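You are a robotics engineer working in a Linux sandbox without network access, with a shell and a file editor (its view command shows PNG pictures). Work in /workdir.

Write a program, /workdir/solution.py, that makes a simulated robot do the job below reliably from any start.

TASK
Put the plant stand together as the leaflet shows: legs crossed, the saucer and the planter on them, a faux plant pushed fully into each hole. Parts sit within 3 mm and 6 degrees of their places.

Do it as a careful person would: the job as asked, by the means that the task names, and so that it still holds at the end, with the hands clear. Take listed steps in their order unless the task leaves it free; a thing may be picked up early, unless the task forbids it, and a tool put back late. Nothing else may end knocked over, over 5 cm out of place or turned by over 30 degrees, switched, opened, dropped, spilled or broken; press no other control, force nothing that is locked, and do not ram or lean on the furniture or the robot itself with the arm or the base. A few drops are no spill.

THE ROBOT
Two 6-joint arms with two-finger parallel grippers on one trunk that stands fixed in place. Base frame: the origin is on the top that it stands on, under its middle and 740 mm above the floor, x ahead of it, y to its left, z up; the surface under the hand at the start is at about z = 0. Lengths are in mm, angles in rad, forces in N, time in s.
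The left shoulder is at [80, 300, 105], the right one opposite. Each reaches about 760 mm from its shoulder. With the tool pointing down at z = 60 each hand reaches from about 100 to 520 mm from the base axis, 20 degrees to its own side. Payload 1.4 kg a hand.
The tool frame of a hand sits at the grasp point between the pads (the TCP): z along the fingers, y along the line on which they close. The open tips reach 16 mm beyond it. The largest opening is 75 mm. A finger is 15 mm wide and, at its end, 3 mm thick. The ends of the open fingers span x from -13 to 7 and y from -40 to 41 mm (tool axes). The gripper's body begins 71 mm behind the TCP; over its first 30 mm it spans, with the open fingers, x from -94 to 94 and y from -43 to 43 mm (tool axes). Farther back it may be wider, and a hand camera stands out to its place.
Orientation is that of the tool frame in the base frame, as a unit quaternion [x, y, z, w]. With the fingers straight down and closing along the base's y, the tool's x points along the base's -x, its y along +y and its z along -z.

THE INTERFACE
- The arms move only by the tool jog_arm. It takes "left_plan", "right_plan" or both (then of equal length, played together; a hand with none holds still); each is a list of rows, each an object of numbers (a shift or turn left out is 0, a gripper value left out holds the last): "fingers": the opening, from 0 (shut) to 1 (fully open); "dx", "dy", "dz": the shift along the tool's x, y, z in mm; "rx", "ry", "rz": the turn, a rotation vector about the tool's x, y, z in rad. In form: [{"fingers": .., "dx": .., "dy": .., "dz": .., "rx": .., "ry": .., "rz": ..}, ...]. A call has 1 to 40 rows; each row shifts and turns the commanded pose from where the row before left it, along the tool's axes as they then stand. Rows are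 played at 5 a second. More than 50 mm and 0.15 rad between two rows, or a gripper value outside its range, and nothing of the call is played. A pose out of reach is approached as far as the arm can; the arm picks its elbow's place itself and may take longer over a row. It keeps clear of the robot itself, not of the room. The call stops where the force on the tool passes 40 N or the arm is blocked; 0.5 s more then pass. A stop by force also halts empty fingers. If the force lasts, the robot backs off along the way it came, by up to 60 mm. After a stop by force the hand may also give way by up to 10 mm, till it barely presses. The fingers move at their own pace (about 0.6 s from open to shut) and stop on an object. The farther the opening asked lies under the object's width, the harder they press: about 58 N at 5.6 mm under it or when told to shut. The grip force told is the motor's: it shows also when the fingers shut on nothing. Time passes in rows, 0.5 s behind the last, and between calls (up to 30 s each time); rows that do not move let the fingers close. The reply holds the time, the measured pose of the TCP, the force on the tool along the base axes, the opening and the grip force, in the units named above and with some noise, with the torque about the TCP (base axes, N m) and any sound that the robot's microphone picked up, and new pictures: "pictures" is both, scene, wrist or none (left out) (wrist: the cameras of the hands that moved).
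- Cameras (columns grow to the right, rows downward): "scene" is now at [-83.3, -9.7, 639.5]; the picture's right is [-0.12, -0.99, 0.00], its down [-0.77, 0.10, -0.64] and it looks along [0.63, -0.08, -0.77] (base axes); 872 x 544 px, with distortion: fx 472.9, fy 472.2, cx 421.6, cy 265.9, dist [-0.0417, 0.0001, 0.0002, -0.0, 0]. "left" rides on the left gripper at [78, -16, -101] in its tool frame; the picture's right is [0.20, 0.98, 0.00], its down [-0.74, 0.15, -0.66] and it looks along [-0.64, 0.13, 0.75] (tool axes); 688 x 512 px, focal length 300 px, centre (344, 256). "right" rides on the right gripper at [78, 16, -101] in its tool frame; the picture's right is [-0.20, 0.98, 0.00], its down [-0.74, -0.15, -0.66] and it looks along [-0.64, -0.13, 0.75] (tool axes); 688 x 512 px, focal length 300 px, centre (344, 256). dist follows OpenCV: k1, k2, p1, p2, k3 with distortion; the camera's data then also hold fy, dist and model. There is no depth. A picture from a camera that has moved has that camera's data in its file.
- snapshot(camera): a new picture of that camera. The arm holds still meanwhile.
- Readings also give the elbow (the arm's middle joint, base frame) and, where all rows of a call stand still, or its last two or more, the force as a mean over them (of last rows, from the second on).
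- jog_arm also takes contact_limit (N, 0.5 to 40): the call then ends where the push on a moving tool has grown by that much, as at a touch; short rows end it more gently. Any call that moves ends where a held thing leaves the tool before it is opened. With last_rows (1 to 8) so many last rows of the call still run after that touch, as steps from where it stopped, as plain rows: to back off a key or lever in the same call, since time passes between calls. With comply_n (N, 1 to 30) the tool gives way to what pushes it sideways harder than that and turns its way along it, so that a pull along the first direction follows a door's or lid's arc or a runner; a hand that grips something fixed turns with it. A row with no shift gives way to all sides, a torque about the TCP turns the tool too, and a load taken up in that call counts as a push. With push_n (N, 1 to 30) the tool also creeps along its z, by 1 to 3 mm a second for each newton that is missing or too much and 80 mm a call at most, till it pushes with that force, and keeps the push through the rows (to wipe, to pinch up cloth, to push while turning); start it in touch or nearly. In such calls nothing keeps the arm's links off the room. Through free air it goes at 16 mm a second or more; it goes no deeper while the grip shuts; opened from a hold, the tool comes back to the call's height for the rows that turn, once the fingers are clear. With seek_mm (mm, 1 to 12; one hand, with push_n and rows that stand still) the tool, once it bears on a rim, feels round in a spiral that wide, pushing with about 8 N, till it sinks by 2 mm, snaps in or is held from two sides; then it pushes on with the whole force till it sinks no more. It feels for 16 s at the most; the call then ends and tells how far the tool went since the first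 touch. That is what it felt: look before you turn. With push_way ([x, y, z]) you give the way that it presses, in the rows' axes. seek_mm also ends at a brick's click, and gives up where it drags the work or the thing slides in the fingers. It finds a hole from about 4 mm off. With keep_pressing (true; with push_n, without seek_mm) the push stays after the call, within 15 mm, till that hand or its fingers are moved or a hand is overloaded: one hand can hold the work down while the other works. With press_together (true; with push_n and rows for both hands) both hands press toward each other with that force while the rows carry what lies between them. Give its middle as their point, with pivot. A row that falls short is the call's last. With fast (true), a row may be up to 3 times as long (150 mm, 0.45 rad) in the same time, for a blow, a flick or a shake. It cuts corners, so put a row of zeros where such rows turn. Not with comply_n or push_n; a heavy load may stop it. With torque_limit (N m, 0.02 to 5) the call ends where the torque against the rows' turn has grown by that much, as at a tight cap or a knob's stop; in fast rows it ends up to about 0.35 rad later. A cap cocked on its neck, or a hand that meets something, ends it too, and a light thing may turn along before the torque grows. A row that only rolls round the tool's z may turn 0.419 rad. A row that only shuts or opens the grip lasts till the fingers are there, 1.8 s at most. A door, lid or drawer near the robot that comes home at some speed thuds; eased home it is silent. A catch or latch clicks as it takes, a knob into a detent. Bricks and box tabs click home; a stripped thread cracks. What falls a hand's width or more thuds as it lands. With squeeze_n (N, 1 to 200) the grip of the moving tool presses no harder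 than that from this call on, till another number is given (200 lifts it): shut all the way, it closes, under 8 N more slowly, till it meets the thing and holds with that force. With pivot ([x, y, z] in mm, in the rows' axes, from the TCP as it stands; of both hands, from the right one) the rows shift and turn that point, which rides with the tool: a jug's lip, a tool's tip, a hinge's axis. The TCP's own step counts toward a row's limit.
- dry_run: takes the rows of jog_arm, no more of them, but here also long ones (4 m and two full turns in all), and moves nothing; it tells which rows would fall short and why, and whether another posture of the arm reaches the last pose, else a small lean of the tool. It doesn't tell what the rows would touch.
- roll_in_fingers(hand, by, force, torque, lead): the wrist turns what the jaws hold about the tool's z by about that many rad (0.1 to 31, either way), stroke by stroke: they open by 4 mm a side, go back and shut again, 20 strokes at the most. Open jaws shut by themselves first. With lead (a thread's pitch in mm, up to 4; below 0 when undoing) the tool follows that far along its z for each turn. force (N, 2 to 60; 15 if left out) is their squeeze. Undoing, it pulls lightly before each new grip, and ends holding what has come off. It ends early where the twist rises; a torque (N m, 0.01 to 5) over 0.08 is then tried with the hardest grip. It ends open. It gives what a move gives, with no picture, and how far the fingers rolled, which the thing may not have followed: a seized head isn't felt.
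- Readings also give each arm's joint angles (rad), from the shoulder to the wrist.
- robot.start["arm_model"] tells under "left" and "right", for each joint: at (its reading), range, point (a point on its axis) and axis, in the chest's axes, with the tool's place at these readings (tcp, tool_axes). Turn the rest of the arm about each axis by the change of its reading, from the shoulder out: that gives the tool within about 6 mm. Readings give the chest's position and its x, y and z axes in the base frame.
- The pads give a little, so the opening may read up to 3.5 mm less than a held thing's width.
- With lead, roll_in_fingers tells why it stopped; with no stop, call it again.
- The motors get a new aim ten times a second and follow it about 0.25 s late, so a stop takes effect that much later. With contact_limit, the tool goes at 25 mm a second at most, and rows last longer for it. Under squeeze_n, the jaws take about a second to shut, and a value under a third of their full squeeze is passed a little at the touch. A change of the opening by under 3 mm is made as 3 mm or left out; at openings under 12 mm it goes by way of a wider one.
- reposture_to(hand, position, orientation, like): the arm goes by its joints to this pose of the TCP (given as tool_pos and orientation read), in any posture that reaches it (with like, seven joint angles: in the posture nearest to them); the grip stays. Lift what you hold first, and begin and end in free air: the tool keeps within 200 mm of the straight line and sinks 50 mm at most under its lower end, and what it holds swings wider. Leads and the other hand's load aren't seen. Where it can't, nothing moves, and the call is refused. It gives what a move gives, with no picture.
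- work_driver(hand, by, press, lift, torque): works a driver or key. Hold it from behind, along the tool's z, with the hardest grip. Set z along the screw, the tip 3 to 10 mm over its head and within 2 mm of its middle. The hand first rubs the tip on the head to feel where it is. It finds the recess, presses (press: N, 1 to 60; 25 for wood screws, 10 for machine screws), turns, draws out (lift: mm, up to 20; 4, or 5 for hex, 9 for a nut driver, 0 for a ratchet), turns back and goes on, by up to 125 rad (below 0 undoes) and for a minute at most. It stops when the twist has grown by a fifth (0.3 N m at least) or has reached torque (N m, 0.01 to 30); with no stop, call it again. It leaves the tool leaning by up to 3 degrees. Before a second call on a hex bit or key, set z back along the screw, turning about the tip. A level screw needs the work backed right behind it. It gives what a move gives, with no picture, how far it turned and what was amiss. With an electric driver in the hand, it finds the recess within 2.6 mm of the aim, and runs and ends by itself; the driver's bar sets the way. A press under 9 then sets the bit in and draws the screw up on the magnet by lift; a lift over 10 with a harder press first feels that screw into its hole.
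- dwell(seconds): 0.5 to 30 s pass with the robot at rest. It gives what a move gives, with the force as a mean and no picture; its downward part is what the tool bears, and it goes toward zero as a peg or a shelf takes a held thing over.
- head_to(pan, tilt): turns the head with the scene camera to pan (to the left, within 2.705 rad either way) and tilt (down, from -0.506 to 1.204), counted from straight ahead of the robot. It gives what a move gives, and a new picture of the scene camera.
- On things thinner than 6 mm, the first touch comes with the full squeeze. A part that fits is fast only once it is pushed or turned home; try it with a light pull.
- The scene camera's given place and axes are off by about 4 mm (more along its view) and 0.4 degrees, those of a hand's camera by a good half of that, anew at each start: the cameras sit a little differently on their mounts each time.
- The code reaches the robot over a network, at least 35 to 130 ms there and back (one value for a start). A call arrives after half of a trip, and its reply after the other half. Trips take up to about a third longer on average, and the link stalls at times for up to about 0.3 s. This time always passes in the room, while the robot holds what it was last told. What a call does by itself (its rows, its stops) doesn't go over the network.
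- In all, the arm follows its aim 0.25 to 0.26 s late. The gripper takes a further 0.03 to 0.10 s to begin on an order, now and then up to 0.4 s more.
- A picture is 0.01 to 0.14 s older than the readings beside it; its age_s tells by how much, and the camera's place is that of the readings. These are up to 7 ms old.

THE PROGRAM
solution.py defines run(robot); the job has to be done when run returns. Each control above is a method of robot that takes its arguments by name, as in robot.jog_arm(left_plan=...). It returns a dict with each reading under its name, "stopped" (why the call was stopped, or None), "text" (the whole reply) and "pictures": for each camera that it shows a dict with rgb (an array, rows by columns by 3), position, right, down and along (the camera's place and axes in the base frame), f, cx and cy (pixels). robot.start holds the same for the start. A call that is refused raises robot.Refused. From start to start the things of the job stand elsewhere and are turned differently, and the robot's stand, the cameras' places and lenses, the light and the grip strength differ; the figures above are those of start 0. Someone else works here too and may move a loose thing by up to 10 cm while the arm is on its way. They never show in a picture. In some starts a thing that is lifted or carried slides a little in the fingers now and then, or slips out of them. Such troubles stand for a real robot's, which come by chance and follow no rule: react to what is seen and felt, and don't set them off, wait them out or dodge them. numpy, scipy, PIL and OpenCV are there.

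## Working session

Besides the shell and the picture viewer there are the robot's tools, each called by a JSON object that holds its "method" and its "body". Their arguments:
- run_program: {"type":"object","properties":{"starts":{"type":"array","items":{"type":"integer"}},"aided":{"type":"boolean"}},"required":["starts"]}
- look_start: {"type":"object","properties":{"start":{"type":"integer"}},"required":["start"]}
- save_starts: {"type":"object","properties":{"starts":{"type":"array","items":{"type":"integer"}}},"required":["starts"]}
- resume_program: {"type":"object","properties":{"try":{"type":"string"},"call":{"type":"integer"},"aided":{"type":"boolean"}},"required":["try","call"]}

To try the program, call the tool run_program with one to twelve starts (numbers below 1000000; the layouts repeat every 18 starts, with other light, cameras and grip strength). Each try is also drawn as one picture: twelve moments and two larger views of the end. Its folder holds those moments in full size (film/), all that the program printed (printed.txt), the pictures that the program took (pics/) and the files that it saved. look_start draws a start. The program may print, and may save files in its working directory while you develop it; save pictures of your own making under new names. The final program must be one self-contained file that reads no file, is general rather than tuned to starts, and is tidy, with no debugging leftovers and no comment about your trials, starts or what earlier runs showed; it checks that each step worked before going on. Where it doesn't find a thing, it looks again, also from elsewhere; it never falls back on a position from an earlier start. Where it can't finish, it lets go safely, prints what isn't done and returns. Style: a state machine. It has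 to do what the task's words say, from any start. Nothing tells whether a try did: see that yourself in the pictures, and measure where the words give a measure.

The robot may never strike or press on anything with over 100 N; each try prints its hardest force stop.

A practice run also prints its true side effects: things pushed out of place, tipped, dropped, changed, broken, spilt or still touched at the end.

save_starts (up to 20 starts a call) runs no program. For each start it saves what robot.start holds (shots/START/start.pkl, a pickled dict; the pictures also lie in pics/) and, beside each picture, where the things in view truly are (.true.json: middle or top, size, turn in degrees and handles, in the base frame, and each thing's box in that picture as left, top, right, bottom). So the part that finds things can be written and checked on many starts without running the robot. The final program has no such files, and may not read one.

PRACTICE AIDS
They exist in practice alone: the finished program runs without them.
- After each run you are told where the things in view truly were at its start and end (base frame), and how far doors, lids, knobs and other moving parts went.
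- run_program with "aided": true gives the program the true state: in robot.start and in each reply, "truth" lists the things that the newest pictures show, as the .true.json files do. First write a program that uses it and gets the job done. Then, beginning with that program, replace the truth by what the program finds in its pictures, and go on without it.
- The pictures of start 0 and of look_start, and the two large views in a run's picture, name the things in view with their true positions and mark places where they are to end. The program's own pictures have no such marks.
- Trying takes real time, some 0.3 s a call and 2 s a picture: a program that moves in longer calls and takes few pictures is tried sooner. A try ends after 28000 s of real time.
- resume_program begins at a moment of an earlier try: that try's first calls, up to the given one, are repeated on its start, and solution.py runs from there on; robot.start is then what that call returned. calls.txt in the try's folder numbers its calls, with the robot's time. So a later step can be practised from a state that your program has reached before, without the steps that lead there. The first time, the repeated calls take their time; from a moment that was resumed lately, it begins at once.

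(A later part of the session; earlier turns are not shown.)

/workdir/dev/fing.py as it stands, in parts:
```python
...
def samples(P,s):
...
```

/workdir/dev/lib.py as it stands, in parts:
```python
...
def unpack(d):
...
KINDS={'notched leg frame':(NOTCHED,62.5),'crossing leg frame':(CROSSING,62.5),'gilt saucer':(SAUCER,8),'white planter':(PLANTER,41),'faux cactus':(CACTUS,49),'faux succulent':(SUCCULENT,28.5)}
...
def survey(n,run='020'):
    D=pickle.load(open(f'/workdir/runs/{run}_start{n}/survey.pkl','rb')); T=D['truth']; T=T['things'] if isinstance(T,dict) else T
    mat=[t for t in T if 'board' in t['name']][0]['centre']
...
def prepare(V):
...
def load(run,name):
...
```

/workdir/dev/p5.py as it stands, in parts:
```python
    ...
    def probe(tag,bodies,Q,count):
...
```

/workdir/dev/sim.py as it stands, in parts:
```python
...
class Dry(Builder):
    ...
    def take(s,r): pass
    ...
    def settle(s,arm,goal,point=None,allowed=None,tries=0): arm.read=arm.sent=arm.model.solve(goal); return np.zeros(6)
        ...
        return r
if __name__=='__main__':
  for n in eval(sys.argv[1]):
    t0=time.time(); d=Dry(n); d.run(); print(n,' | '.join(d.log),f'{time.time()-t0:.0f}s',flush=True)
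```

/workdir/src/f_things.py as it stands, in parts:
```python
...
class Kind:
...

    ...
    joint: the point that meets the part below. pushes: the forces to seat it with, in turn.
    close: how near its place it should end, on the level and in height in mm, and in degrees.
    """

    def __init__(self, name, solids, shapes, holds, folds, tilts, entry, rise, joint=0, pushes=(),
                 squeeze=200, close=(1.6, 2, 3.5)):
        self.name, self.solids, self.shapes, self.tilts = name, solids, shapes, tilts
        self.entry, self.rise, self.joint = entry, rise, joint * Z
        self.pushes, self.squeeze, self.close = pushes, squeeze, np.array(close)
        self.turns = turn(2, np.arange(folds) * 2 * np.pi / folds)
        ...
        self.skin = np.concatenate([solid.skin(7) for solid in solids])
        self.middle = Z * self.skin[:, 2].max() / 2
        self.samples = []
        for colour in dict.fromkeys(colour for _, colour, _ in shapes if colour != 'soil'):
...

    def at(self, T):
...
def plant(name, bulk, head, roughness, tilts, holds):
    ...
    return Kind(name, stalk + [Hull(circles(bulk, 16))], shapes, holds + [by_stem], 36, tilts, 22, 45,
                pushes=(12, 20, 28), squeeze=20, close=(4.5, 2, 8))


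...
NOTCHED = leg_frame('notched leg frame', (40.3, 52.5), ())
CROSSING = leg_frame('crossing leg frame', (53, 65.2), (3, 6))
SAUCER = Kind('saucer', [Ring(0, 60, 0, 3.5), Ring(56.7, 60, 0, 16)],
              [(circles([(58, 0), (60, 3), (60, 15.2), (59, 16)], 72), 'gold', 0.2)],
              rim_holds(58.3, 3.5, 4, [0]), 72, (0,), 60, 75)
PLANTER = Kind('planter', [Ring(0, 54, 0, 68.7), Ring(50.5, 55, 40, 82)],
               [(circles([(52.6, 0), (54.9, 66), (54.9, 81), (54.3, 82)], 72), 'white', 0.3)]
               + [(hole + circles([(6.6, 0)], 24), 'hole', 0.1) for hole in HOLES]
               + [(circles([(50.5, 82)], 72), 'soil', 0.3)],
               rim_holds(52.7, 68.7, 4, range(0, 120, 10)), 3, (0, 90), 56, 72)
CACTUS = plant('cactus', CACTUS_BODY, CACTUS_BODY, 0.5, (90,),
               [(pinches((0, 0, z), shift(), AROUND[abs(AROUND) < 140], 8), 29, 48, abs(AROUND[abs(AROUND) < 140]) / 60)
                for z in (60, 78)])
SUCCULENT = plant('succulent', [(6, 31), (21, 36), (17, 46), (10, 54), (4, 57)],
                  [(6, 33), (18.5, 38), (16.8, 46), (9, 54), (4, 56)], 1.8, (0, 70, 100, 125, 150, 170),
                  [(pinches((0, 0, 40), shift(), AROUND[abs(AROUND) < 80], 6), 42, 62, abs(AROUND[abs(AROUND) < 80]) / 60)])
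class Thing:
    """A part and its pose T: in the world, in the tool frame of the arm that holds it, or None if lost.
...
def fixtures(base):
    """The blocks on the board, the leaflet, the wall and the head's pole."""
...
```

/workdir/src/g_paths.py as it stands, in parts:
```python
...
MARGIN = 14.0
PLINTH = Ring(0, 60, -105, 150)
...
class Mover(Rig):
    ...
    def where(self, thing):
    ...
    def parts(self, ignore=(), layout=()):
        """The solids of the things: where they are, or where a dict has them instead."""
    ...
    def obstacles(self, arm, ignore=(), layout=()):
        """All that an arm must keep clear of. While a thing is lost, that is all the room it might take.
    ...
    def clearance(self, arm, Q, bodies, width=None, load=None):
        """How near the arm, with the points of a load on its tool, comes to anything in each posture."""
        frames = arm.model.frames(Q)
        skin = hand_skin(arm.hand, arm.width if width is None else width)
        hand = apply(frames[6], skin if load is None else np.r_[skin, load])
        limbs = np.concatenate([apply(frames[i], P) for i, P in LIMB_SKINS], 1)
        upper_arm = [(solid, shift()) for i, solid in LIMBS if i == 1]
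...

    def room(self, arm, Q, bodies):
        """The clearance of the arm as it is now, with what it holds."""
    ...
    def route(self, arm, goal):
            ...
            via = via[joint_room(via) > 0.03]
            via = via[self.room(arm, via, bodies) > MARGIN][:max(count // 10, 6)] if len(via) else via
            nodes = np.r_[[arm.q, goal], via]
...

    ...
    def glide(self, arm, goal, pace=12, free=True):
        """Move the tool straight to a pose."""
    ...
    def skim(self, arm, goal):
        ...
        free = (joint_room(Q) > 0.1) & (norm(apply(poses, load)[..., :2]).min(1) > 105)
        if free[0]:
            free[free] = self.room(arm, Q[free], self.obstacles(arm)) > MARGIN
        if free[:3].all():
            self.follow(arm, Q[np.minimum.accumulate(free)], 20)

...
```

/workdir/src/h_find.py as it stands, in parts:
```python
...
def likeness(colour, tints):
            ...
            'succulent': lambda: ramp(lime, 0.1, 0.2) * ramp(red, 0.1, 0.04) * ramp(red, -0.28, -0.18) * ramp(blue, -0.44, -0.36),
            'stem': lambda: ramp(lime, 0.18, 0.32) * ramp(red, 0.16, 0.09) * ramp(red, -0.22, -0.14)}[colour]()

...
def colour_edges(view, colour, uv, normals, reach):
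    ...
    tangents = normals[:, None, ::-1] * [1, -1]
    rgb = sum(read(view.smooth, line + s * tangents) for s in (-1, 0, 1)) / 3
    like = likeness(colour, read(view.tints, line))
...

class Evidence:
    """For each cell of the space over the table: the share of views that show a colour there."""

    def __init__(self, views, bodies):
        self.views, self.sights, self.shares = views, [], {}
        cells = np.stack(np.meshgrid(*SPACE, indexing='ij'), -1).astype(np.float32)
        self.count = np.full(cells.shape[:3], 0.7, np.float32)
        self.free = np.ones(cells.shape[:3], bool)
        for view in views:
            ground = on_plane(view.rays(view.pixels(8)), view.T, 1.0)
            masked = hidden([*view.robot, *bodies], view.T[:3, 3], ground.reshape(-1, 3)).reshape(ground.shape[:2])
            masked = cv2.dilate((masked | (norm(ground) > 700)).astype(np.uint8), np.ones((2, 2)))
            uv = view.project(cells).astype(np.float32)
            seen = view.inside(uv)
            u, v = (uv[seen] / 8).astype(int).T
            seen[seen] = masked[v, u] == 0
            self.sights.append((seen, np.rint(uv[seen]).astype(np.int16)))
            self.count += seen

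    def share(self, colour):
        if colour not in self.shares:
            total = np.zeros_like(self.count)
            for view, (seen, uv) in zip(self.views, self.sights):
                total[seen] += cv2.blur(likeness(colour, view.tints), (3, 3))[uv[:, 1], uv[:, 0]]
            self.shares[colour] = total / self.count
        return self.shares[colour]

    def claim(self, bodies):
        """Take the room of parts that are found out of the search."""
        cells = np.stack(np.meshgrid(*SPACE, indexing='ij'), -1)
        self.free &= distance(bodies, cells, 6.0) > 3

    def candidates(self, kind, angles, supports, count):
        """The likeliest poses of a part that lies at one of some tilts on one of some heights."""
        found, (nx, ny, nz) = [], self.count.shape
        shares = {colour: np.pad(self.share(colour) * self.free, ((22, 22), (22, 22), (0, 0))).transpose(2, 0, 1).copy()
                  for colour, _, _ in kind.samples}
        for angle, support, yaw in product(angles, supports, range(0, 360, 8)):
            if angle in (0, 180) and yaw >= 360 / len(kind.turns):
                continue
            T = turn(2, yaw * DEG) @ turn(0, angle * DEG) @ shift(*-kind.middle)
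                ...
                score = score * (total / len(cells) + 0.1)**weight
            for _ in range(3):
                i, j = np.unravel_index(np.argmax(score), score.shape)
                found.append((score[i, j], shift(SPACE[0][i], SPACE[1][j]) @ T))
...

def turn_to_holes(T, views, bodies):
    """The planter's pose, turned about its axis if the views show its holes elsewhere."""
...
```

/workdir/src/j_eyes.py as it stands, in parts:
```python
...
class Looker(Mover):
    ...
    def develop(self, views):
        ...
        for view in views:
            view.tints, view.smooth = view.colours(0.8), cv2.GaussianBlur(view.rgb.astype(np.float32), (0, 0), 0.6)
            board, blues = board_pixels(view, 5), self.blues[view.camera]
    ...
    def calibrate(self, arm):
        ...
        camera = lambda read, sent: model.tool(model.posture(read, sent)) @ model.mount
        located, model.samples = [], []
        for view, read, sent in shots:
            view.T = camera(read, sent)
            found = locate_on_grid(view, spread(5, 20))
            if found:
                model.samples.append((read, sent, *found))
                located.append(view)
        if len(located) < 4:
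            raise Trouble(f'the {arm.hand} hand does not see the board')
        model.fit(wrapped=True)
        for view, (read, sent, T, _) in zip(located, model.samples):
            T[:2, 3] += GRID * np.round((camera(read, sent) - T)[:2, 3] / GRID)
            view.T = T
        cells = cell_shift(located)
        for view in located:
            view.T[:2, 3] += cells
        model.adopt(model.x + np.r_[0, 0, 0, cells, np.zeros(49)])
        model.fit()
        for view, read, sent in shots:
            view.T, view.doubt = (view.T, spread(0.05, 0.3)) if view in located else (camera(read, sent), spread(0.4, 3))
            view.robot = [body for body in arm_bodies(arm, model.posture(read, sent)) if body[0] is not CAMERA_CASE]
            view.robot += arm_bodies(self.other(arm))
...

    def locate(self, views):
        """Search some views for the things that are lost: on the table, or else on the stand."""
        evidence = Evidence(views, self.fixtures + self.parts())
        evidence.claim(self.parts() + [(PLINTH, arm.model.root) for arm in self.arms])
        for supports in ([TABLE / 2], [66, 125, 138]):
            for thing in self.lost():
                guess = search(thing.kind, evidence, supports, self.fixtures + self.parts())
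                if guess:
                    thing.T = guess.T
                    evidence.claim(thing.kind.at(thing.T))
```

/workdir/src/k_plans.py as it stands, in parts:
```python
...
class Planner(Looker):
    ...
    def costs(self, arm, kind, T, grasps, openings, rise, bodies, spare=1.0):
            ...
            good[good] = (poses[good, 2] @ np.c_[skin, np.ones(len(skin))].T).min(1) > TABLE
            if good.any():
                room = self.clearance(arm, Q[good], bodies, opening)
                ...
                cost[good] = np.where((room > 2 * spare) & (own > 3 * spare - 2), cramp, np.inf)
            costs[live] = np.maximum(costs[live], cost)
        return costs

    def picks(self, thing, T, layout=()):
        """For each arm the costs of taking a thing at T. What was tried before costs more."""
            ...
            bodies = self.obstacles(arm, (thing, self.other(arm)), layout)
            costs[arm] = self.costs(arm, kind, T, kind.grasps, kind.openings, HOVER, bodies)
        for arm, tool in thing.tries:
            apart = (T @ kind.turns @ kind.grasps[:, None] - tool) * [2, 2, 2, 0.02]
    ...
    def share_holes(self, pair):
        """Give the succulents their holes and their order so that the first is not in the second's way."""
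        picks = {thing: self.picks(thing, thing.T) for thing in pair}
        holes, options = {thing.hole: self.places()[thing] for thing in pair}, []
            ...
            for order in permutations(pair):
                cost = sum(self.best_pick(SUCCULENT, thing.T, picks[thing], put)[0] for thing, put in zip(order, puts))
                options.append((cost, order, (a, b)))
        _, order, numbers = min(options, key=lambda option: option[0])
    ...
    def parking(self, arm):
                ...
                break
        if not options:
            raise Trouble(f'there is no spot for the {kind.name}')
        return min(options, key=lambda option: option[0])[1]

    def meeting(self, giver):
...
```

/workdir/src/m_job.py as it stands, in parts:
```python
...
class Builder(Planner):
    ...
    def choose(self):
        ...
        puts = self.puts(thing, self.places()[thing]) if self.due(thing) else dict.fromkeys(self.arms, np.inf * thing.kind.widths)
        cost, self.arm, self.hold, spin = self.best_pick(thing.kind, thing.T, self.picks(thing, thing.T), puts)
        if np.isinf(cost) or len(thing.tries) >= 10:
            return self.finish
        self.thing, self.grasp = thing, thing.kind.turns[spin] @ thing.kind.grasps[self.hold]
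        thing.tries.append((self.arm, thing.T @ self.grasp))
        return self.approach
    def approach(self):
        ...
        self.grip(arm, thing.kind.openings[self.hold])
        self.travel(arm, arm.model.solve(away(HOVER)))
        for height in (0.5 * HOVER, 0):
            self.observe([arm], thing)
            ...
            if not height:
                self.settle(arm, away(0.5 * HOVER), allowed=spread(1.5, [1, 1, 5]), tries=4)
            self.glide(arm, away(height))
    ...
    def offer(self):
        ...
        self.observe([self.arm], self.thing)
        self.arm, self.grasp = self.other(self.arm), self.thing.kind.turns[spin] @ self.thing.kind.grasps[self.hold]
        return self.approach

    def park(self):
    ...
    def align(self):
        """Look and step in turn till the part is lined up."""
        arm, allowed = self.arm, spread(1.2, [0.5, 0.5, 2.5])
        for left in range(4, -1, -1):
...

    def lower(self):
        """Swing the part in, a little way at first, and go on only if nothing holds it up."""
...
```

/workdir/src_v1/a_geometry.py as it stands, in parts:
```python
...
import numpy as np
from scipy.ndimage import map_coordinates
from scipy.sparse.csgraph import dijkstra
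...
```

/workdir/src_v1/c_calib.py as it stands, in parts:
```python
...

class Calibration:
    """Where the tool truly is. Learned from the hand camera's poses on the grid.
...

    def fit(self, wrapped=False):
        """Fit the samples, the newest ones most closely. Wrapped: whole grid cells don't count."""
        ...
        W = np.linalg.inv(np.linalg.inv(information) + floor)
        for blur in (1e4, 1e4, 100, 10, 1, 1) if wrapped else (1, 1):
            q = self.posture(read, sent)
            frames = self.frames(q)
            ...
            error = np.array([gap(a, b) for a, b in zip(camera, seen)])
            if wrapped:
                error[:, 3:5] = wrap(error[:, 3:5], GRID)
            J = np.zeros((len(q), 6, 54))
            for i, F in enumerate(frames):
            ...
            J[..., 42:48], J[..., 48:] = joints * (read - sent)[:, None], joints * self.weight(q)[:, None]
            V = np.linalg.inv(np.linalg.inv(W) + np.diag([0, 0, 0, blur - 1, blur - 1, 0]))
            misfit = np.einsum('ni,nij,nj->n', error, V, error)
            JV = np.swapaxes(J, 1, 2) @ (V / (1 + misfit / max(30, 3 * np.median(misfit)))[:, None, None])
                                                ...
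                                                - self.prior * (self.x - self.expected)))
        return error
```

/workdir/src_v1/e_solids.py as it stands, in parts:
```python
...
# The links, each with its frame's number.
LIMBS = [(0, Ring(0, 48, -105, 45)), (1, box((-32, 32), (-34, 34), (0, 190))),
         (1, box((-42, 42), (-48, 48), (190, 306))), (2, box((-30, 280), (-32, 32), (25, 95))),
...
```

```bash
cd /workdir/dev; export OMP_NUM_THREADS=1 OPENBLAS_NUM_THREADS=1; python - <<'E'
import pickle,glob,numpy as np
np.set_printoptions(precision=2,suppress=True,linewidth=170)
R=[r for f in glob.glob('../runs/024*/probe.pkl') for r in pickle.load(open(f,'rb'))]
ok=np.array([(a,b) for a,b,q,t in R if 'every' in t]); print(len(R),len(ok),np.sort(ok[:,0])[:15],np.sort(ok[:,1])[:15])
bad=[(round(a),round(b),t.split('(')[1].split(':')[1][:38].strip()[-14:]) for a,b,q,t in R if 'every' not in t]; print(sorted(bad))
E
cat > c2.py <<'E'
from lib import *
for f in sorted(glob.glob('../runs/024*/calib.pkl')):
    D=pickle.load(open(f,'rb'))
    for hand in SIDE:
        model=Calibration(hand,D['base']); shots=[(unpack(d),r,s) for d,r,s in D[hand]]
        model.mount=fit_mount(hand,[v for v,*_ in shots])
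        camera = lambda read, sent: model.tool(model.posture(read, sent)) @ model.mount
        located=[]
        for view,read,sent in shots:
            view.T=camera(read,sent); found=locate_on_grid(view,spread(5,20))
            if found: model.samples.append((read,sent,*found)); located.append(view)
        import types
        src=open('../src/c_calib.py').read().replace('(1e4, 1e4, 100, 10, 1, 1) if wrapped','(1e4,1e4,1e4) if wrapped'); ns=dict(globals()); exec(src,ns)
        ns['Calibration'].fit(model,True)
        off=np.array([(T-camera(r,s))[:2,3] for r,s,T,_ in model.samples]); c=np.angle(np.exp(2j*np.pi*off/GRID).sum(0))*GRID/2/np.pi
        res=wrap(off-c,GRID)
        for v,(r,s,T,_),o,e in zip(located,model.samples,off,res): T[:2,3]+=c+e-o; v.T=T
        cells=cell_shift(located)
        for v in located: v.T[:2,3]+=cells
        model.adopt(model.x+np.r_[0,0,0,cells+c,np.zeros(49)]); e=model.fit()
        print(f[8:19],hand[0],len(located),'common',c+cells,'spread',abs(res).max(0),'after',abs(e[:,3:]).max(0),'chi',((model.x-model.expected)**2*model.prior).sum().round(),[(i,*cell_shift([v]).astype(int).tolist()) for i,v in enumerate(located) if cell_shift([v]).any()])
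E
python c2.py
```

```text
250 198 [-4.18 -2.32 -2.19 -1.54 -1.37 -1.   -0.37 -0.35  0.4   0.65  0.83  0.84  1.2   1.23  1.62] [-4.17 -1.77 -1.02 -0.97  0.46  0.55  1.36  1.41  2.01  2.35  3.57  4.41  4.41  4.62  4.78]
[(-4, -3, " robot's body;"), (-3, -4, " robot's body;"), (-3, -2, " robot's body;"), (-3, 1, " robot's body;"), (-1, -5, " robot's body;"), (-1, -4, " robot's body;"), (-1, 0, " robot's body;"), (0, -3, " robot's body;"), (0, 4, " robot's body;"), (0, 8, " robot's body;"), (1, -4, " robot's body;"), (1, -2, " robot's body;"), (1, 5, " robot's body;"), (1, 15, " robot's body;"), (1, 16, " robot's body;"), (2, -1, " robot's body;"), (2, 0, " robot's body;"), (2, 12, " robot's body;"), (4, 11, " robot's body;"), (5, -4, " robot's body;"), (5, -1, " robot's body;"), (5, 0, " robot's body;"), (5, 2, " robot's body;"), (5, 5, " robot's body;"), (6, 0, " robot's body;"), (6, 2, " robot's body;"), (6, 10, " robot's body;"), (6, 14, " robot's body;"), (7, 10, " robot's body;"), (8, 4, " robot's body;"), (8, 6, " robot's body;"), (8, 15, " robot's body;"), (9, 6, " robot's body;"), (11, 4, " robot's body;"), (11, 12, " robot's body;"), (11, 13, " robot's body;"), (13, 0, " robot's body;"), (14, 2, " robot's body;"), (14, 29, " robot's body;"), (16, 31, " robot's body;"), (17, 4, " robot's body;"), (17, 6, " robot's body;"), (18, 24, " robot's body;"), (19, 17, " robot's body;"), (21, 5, " robot's body;"), (21, 22, " robot's body;"), (21, 32, " robot's body;"), (22, -4, " robot's body;"), (22, 14, " robot's body;"), (24, 4, " robot's body;"), (24, 19, " robot's body;"), (46, 2, " robot's body;")]
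024_start10 l 8 common [-1.28 -6.58] spread [1.07 1.33] after [0.74 0.99 0.32] chi 9.0 [(2, 0, -20), (6, 0, 60)]
024_start10 r 8 common [ 9.33 -4.51] spread [2.55 2.63] after [1.48 1.2  1.19] chi 11.0 [(1, 60, 0)]
024_start12 l 8 common [-0.07  4.83] spread [2.47 1.97] after [1.06 0.97 0.65] chi 15.0 []
024_start12 r 7 common [-3.44  0.11] spread [1.54 1.03] after [0.93 0.56 0.6 ] chi 11.0 []
024_start13 l 8 common [0.93 2.92] spread [1.84 1.76] after [0.75 0.46 0.78] chi 9.0 [(1, 0, 60), (5, 0, 20)]
024_start13 r 7 common [ 5.65 -3.4 ] spread [1.6  2.11] after [0.95 0.82 0.74] chi 17.0 [(3, 0, 40), (4, 0, 20)]
024_start14 l 8 common [-11.96   5.49] spread [1.43 1.86] after [0.45 1.01 0.62] chi 15.0 []
024_start14 r 8 common [-13.41   1.13] spread [1.92 1.51] after [0.81 0.97 0.4 ] chi 15.0 []
024_start15 l 8 common [ 3.03 -3.42] spread [2.43 1.84] after [2.55 0.88 1.19] chi 14.0 []
024_start15 r 8 common [-17.21   1.58] spread [3.57 2.26] after [3.26 2.24 0.67] chi 23.0 [(5, 0, 20)]
024_start16 l 8 common [ 1.45 -3.67] spread [1.06 1.54] after [0.83 1.32 0.59] chi 9.0 []
024_start16 r 7 common [ 2.19 -1.97] spread [2.03 1.08] after [0.69 0.37 0.71] chi 11.0 []
024_start18 l 8 common [ 0.01 -0.55] spread [1.16 2.83] after [0.71 1.15 0.71] chi 16.0 [(0, 0, 40)]
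024_start18 r 8 common [15.3  -0.33] spread [3.56 1.03] after [0.97 0.6  0.57] chi 25.0 [(3, 0, 20), (5, 0, 60)]
024_start19 l 8 common [3.24 1.25] spread [2.28 0.74] after [0.91 0.75 0.77] chi 20.0 []
024_start19 r 7 common [17.69  3.53] spread [1.45 0.94] after [0.97 0.78 0.65] chi 24.0 []
024_start20 l 8 common [-6.22 -6.82] spread [3.74 4.98] after [3.4  3.53 4.46] chi 16.0 [(1, 0, 40), (5, 0, 40), (6, 0, -40), (7, 0, 40)]
024_start20 r 7 common [ 2.2  -8.07] spread [1.14 1.43] after [0.77 1.04 0.61] chi 11.0 [(3, 0, 20), (4, 0, 60)]
024_start6/ l 8 common [-5.62 -5.14] spread [2.6  1.97] after [2.47 1.89 0.53] chi 16.0 []
024_start6/ r 8 common [13.17 -1.3 ] spread [2.08 2.32] after [1.79 1.56 1.05] chi 13.0 []
```

```bash
cd /workdir/src; cat > /workdir/dev/ed.py <<'E'
def sub(f,a,b,n=1):
    f='/workdir/src/'+f; s=open(f).read(); assert s.count(a)>=1,(f,a); assert n==0 or s.count(a)==n,(f,a,s.count(a)); open(f,'w').write(s.replace(a,b))
def between(f,a,b,new):
    f='/workdir/src/'+f; s=open(f).read(); i=s.index(a); j=s.index(b,i) if b else len(s); open(f,'w').write(s[:i]+new+s[j:])
E
PYTHONPATH=/workdir/dev python3 - <<'E'
from ed import *
sub('a_geometry.py','from scipy.ndimage import map_coordinates','from scipy.ndimage import map_coordinates, uniform_filter')
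# ---- calibration
f='c_calib.py'
between(f,'    def fit(self','        for blur in','''    def camera(self, read, sent):
        return self.tool(self.posture(read, sent)) @ self.mount

    def fit(self, level=True):
        """Fit the samples, the newest ones most closely. level: their x and y count too."""
        read, sent, seen, information = map(np.array, zip(*self.samples))
        age = np.minimum(np.arange(len(read))[::-1], 6 * level)
        floor = np.outer(0.25 + age / 8 if level else age + 1, spread(0.08, 0.5))[..., None]**2 * np.eye(6)
        V = np.linalg.inv(np.linalg.inv(information) + floor + np.diag([0, 0, 0, 1e6, 1e6, 0]) * (not level))
''')
sub(f,"        for blur in (1e4, 1e4, 100, 10, 1, 1) if wrapped else (1, 1):\n","        for _ in range(3):\n")
sub(f,"""            if wrapped:
                error[:, 3:5] = wrap(error[:, 3:5], GRID)
""","")
sub(f,"            V = np.linalg.inv(np.linalg.inv(W) + np.diag([0, 0, 0, blur - 1, blur - 1, 0]))\n","")
sub(f,"        return error\n","")
f='j_eyes.py'
between(f,"        camera = lambda read, sent","        for view, read, sent in shots:\n            view.T, view.doubt",'''        located, model.samples = [], []
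        for view, read, sent in shots:
            view.T = model.camera(read, sent)
            found = locate_on_grid(view, spread(5, 20))
            if found:
                view.T = found[0]
                model.samples.append((read, sent, *found))
                located.append(view)
        if len(located) < 4:
            raise Trouble(f'the {arm.hand} hand does not see the board')
        model.fit(level=False)
        offsets = np.array([(T - model.camera(read, sent))[:2, 3] for read, sent, T, _ in model.samples])
        common = np.angle(np.exp(2j * np.pi / GRID * offsets).sum(0)) * GRID / (2 * np.pi)
        for view, offset in zip(located, offsets):
            view.T[:2, 3] -= GRID * np.round((offset - common) / GRID)
        cells = cell_shift(located)
        for view in located:
            view.T[:2, 3] += cells
        model.adopt(model.x + np.r_[0, 0, 0, common + cells, np.zeros(49)])
        model.fit()
''')
sub(f,"            view.T, view.doubt = (view.T, spread(0.05, 0.3)) if view in located else (camera(read, sent), spread(0.4, 3))\n",
"""            view.doubt = spread(0.05, 0.3)
            if view not in located:
                view.T, view.doubt = model.camera(read, sent), spread(0.4, 3)
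""")
sub(f,"cv2.GaussianBlur(view.rgb.astype(np.float32), (0, 0), 0.6)","cv2.GaussianBlur(view.rgb, (0, 0), 0.6)")
between(f,"    def locate(self",None,'''    def locate(self, views):
        """Search some views for the things that are lost: first as they would lie on the ground, then anyhow."""
        lost, evidence = self.lost(), Evidence(views, self.fixtures + self.parts())
        evidence.claim(self.parts() + [(PLINTH, arm.model.root) for arm in self.arms])
        for grounded in (True, False):
            for thing in self.lost():
                guess = search(thing.kind, evidence, grounded, self.fixtures + self.parts())
                if guess:
                    thing.T = guess.T
                    evidence.claim(thing.kind.at(thing.T))
        a, b = self.things[:2]
        if a in lost and b in lost and a.T is not None and b.T is not None:
            a.T, b.T = max(permutations([a.T, b.T]), key=lambda poses: self.frames_match(views, poses))

    def frames_match(self, views, poses):
        """How well the two leg frames, which differ only by their notches, fit at two poses."""
        guesses = [Guess(kind, T, T, spread(1, 1)) for kind, T in zip((NOTCHED, CROSSING), poses)]
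        fit_parts(views, guesses, self.fixtures + self.parts(self.things[:2]), (2, 1, 0.7))
        return sum(guess.match for guess in guesses)
''')
# ---- find
f='h_find.py'
sub(f,"for s in (-1, 0, 1)) / 3","/ 3 for s in (-1, 0, 1))".replace("/ 3 for","/ 3 for"))
sub(f,"ramp(lime, 0.18, 0.32) * ramp(red, 0.16, 0.09)","ramp(lime, 0.18, 0.32) * ramp(red, 0.25, 0.17)")
between(f,"class Evidence:","def turn_to_holes",'''class Evidence:
    """For each cell of the space over the table: the share of views that show each colour there."""

    def __init__(self, views, bodies):
        self.views, self.cells = views, np.stack(np.meshgrid(*SPACE, indexing='ij'), -1).astype(np.float32)
        count = np.full(self.cells.shape[:3], 0.7, np.float32)
        self.shares = {colour: 0 * count for colour in ('wood', 'gold', 'white', 'hole', 'cactus', 'succulent', 'stem')}
        for view in views:
            ground = on_plane(view.rays(view.pixels(8)), view.T, 1.0)
            masked = hidden([*view.robot, *bodies], view.T[:3, 3], ground.reshape(-1, 3)).reshape(ground.shape[:2])
            masked = cv2.dilate((masked | (norm(ground) > 700)).astype(np.uint8), np.ones((2, 2)))
            images = {colour: cv2.blur(likeness(colour, view.tints), (3, 3)) for colour in self.shares}
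            for i, slab in enumerate(self.cells):
                uv = view.project(slab)
                seen = view.inside(uv)
                seen[seen] = masked[tuple((uv[seen] / 8).astype(int).T[::-1])] == 0
                u, v = np.rint(uv[seen]).astype(int).T
                count[i] += seen
                for colour, image in images.items():
                    self.shares[colour][i][seen] += image[v, u]
        for share in self.shares.values():
            share /= count

    def claim(self, bodies):
        """Take the room of some bodies out of the search."""
        free = distance(bodies, self.cells, 6.0) > 3
        for share in self.shares.values():
            share *= free

    def candidates(self, kind, turns, grounded, count):
        """The likeliest poses of a part in one of some turns, resting on the ground or at any height."""
        found, (_, ny, nz) = [], self.cells.shape[:3]
        near = uniform_filter(self.shares[kind.samples[0][0]], int(kind.size / CELL * 0.7) | 1).ravel()
        likely = np.argsort(-near)[:100000]
        for T in turns @ shift(*-kind.middle):
            level = round((TABLE / 2 - apply(T, kind.skin)[:, 2].min() - SPACE[2][0]) / CELL)
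            spots, score = likely[likely % nz == level][:2500] if grounded else likely[:3000], 1
            for colour, points, weight in kind.samples:
                if colour != 'hole' or grounded and tilt(T) < 0.1:
                    cells = spots[:, None] + np.rint(apply(T, points) / CELL).astype(int) @ [ny * nz, nz, 1]
                    score = score * (self.shares[colour].take(cells, mode='clip').mean(1) + 0.1)**weight
            middles = self.cells.reshape(-1, 3)[spots]
            for _ in range(3 * (len(spots) > 0)):
                k = np.argmax(score)
                found.append((score[k], shift(*middles[k]) @ T))
                score = score * (norm(middles - middles[k]) > 22)
        best, probe = [], np.r_[[0 * Z, 2 * kind.middle], kind.skin[:1] * (len(kind.turns) == 2)]
        for _, T in sorted(found, key=lambda item: -item[0]):
            if len(best) < count and all(norm(apply(T - other, probe)).max() > 5 + kind.size / 4 for other in best):
                best.append(T)
        return best


def search(kind, evidence, grounded, others):
    """The best fitting guess for a part that is not inside of others, or None."""
    around = lambda step, folds=1: np.arange(0, 360 / folds, step) * DEG
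    if grounded:
        groups = [np.concatenate([turn(2, around(8, 1 if angle % 180 else len(kind.turns))) @ turn(0, angle * DEG)
                                  for angle in tilts]) for tilts in (kind.tilts[:1], kind.tilts[1:]) if tilts]
        counts = (2, 10 if kind is PLANTER else 4)
    else:
        tilted = np.concatenate([turn(2, around(22 / max(np.sin(angle), 0.01))) @ turn(0, angle) for angle in around(20)[:10]])
        groups, counts = [(tilted[:, None] @ turn(2, around(20 if len(kind.turns) == 2 else 360, 2))).reshape(-1, 4, 4)], [14]
    guesses = []
    for T in [T for turns, count in zip(groups, counts) for T in evidence.candidates(kind, turns, grounded, count)]:
        for reaches in ROUNDS[kind.size < 60:]:
            T = kind.grounded(T) if grounded else T
            T = turn_to_holes(T, evidence.views, others) if kind is PLANTER else T
            guess = Guess(kind, T, shift(*apply(T, kind.middle)), spread(14, [8, 8, 1.5 if grounded else 8]))
            fit_parts(evidence.views, [guess], others, reaches)
            T = guess.T
        if guess.match > MATCH and np.mean(distance(others, apply(T, kind.skin)) < 2) < 0.45:
            guesses.append(guess)
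            if guess.match > 0.8:
                break
    return max(guesses, key=lambda guess: guess.match, default=None)


''')
sub('f_things.py',"        self.middle = Z * self.skin[:, 2].max() / 2\n","        self.middle, self.size = Z * self.skin[:, 2].max() / 2, np.median(np.ptp(self.skin, axis=0))\n")
# ---- paths
f='g_paths.py'
sub(f,'''in each posture."""
        frames = arm.model.frames(Q)
''','''in each posture."""
        if not 0 < len(Q) <= 80:
            return np.concatenate([[]] + [self.clearance(arm, Q[k:k + 80], bodies, width, load) for k in range(0, len(Q), 80)])
        frames = arm.model.frames(Q)
''')
sub(f,"[:max(count // 10, 6)] if len(via) else via","[:max(count // 10, 6)]")
sub(f,"""        if free[0]:
            free[free] = self.room(arm, Q[free], self.obstacles(arm)) > MARGIN
""","""        free[free] = self.room(arm, Q[free], self.obstacles(arm)) > MARGIN
""")
sub('e_solids.py',"LIMBS = [(0, Ring(0, 48, -105, 45))","LIMBS = [(0, Ring(0, 53, -105, 45))")
# ---- plans
f='k_plans.py'
between(f,"            if good.any():","            costs[live] =","""            room, own = (self.clearance(arm, Q[good], each, opening) for each in (bodies, kind.at(T)))
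            cramp = np.exp(-joint_room(Q[good]) / 0.1) + 2 * np.exp(-room / 4) + np.exp(-own / 2)
            cost[good] = np.where((room > 2 * spare) & (own > 3 * spare - 2), cramp, np.inf)
""")
sub(f,"    def picks(self, thing, T, layout=()):","    def picks(self, thing, T, layout=(), spare=1.0):")
sub(f,"kind.openings, HOVER, bodies)\n        for arm, tool","kind.openings, HOVER * spare, bodies, spare)\n        for arm, tool")
sub(f,"        picks = {thing: self.picks(thing, thing.T) for thing in pair}","        picks = {thing: self.picks(thing, thing.T, spare=0.7) for thing in pair}")
sub(f,"                options.append((cost, order, (a, b)))","                options.append((cost, order, (a, b)))")
sub(f,"cost = sum(self.best_pick(SUCCULENT, thing.T, picks[thing], put)[0] for thing, put in zip(order, puts))",
 "costs = [self.best_pick(SUCCULENT, thing.T, picks[thing], put)[0] for thing, put in zip(order, puts)]\n                cost = costs[0] + min(costs[1], 30)")
sub(f,"""        if not options:
            raise Trouble(f'there is no spot for the {kind.name}')
        return min(options, key=lambda option: option[0])[1]
""","""        return min(options, key=lambda option: option[0])[1] if options else thing.last_rest @ inv(thing.T)
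""")
# ---- job
f='m_job.py'
sub(f,"""        cost, self.arm, self.hold, spin = self.best_pick(thing.kind, thing.T, self.picks(thing, thing.T), puts)
""","""        for spare in (1, 0.65, 0.35):
            cost, self.arm, self.hold, spin = self.best_pick(thing.kind, thing.T, self.picks(thing, thing.T, (), spare), puts)
            if cost < PARKING or np.isfinite(cost) and not self.due(thing):
                break
""")
sub(f,"        self.thing, self.grasp = thing, thing.kind.turns[spin] @ thing.kind.grasps[self.hold]\n        thing.tries",
      "        self.thing, self.grasp, self.height = thing, thing.kind.turns[spin] @ thing.kind.grasps[self.hold], HOVER * spare\n        thing.tries")
sub(f,"arm.model.solve(away(HOVER))","arm.model.solve(away(self.height))")
sub(f,"for height in (0.5 * HOVER, 0):","for height in (0.5 * self.height, 0):")
sub(f,"away(0.5 * HOVER)","away(0.5 * self.height)")
sub(f,"""@ self.thing.kind.grasps[self.hold]
        return self.approach""","""@ self.thing.kind.grasps[self.hold]
        self.height = HOVER
        return self.approach""")
between(f,"        arm, allowed = self.arm, spread(1.2","    def lower(self)",'''        arm, play = self.arm, self.thing.kind.play
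        allowed = spread(1.8, [play, play, 4])
        for patience in (1, 1.2, 1.4, 1.7, 2, 3):
            self.inspect()
            goal, point = self.lead_in(), shift(*self.joint())
            error = max(norm((gap(arm.T @ point, goal @ point) / allowed).reshape(2, 3)))
            if error < patience:
                return self.lower
            if error > 8 / play:
                self.glide(arm, goal)
            self.settle(arm, goal, self.joint(), 0.7 * patience * allowed)
        raise Trouble(f'the {self.thing.kind.name} does not line up')

''')
f='f_things.py'
sub(f,"    close: how near its place it should end, on the level and in height in mm, and in degrees.\n",
"    play: how closely it has to be lined up. close: how near its place it should end, on the level\n    and in height in mm, and in degrees.\n")
sub(f,"squeeze=200, close=","squeeze=200, play=0.8, close=")
sub(f,"self.pushes, self.squeeze, self.close = pushes, squeeze, np.array(close)","self.pushes, self.squeeze, self.play, self.close = pushes, squeeze, play, np.array(close)")
sub(f,"squeeze=20, close=","squeeze=20, play=1.3, close=")
E
grep -n "read(view.smooth" h_find.py; cd ../dev; cat > v6.py <<'E'
from lib import *
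import resource
def finder(D,known=()):
    L=Looker.__new__(Looker); L.fixtures=fixtures(D['base']); L.blues=D['blues']
    class A: pass
    L.arms=[]
    for h in SIDE: a=A(); a.held=None; a.model=Calibration(h,D['base']); L.arms.append(a)
    L.things=[Thing(k) for k in (NOTCHED,CROSSING,SAUCER,PLANTER,SUCCULENT,SUCCULENT,CACTUS)]
    for t,k in zip(L.things,known): t.T=k[1]
    return L
def report(L,truth,mat,only=None):
    out=[]
    for t in only or L.things:
        if t.T is None: out.append(t.kind.name[:4]+' LOST'); continue
        c=apply(t.T,[0,0,dict(KINDS.values())[t.kind]]); U=[u for u in truth if u['name'] in KINDS and KINDS[u['name']][0] is t.kind]
        if not U: out.append(f'{t.kind.name[:4]} ?{c.round()}t{tilt(t.T)/DEG:.0f}'); continue
        u=min(U,key=lambda u:norm(u['centre']-mat-c)); e=norm(u['centre']-mat-c); dt=tilt(t.T)/DEG-u['tilt']; dy=wrap(heading(t.T)-(u['yaw']+90*(t.kind is PLANTER))*DEG,2*np.pi/len(t.kind.turns))/DEG*(len(t.kind.turns)<4)*(u['tilt']<5)
        out.append(f'{t.kind.name[:4]} {e:.1f}'+(f' t{tilt(t.T)/DEG:.0f}/{u["tilt"]}' if abs(dt)>5 else '')+(f' y{dy:.0f}' if abs(dy)>3 else ''))
    return ' | '.join(out)
if __name__=='__main__':
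  for a in sys.argv[1:]:
    t0=time.time(); run,n,*k=a.split(':'); run=f'{run}_start{n}'
    if run.startswith('020'):
        D=pickle.load(open(f'../runs/{run}/survey.pkl','rb')); D['V']=[unpack(d) for d in D['views']]; prepare(D['V']); D['blues']={}
        tr=D['truth']; tr=tr['things'] if isinstance(tr,dict) else tr; mat=np.r_[[t for t in tr if 'board' in t['name']][0]['centre'][:2],6]; L=finder(D)
    else:
        k=int(k[0]) if k else 0; D=load(run,f'search{k:03d}'); P=pickle.load(open(f'../runs/{run}/look{max(k-1,0):03d}.pkl','rb'))
        tr,mat=P['truth'],P['mat']; L=finder(D,P['things'] if k else ())
    lost=L.lost(); L.locate(D['V']); print(a,report(L,tr,mat,lost),f'{time.time()-t0:.0f}s',resource.getrusage(0).ru_maxrss//1000,'MB',flush=True)
E
export OMP_NUM_THREADS=1 OPENBLAS_NUM_THREADS=1; (python v6.py 023:{0,1,2,3,4,5,7,9,11,17} 023:3:20 023:3:21 021:11:20 021:11:21 021:11:23 > /tmp/s1 2>&1 & python v6.py 020:{0,2,3,4,5,6,7,8,9,10,12,13} 021:6:18 021:11:22 > /tmp/s2 2>&1; wait); cat /tmp/s1 /tmp/s2
```

```text
68:    rgb = sum(read(view.smooth, line + s * tangents) / 3 for s in (-1, 0, 1))
Traceback (most recent call last):
  File "/workdir/dev/v6.py", line 29, in <module>
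    lost=L.lost(); L.locate(D['V']); print(a,report(L,tr,mat,lost),f'{time.time()-t0:.0f}s',resource.getrusage(0).ru_maxrss//1000,'MB',flush=True)
                   ~~~~~~~~^^^^^^^^
  File "/workdir/src/j_eyes.py", line 165, in locate
    guess = search(thing.kind, evidence, grounded, self.fixtures + self.parts())
  File "/workdir/src/h_find.py", line 213, in search
    for reaches in ROUNDS[kind.size < 60:]:
                   ~~~~~~^^^^^^^^^^^^^^^^^
TypeError: slice indices must be integers or None or have an __index__ method
Traceback (most recent call last):
  File "/workdir/dev/v6.py", line 29, in <module>
    lost=L.lost(); L.locate(D['V']); print(a,report(L,tr,mat,lost),f'{time.time()-t0:.0f}s',resource.getrusage(0).ru_maxrss//1000,'MB',flush=True)
                   ~~~~~~~~^^^^^^^^
  File "/workdir/src/j_eyes.py", line 165, in locate
    guess = search(thing.kind, evidence, grounded, self.fixtures + self.parts())
  File "/workdir/src/h_find.py", line 213, in search
    for reaches in ROUNDS[kind.size < 60:]:
                   ~~~~~~^^^^^^^^^^^^^^^^^
TypeError: slice indices must be integers or None or have an __index__ method
```

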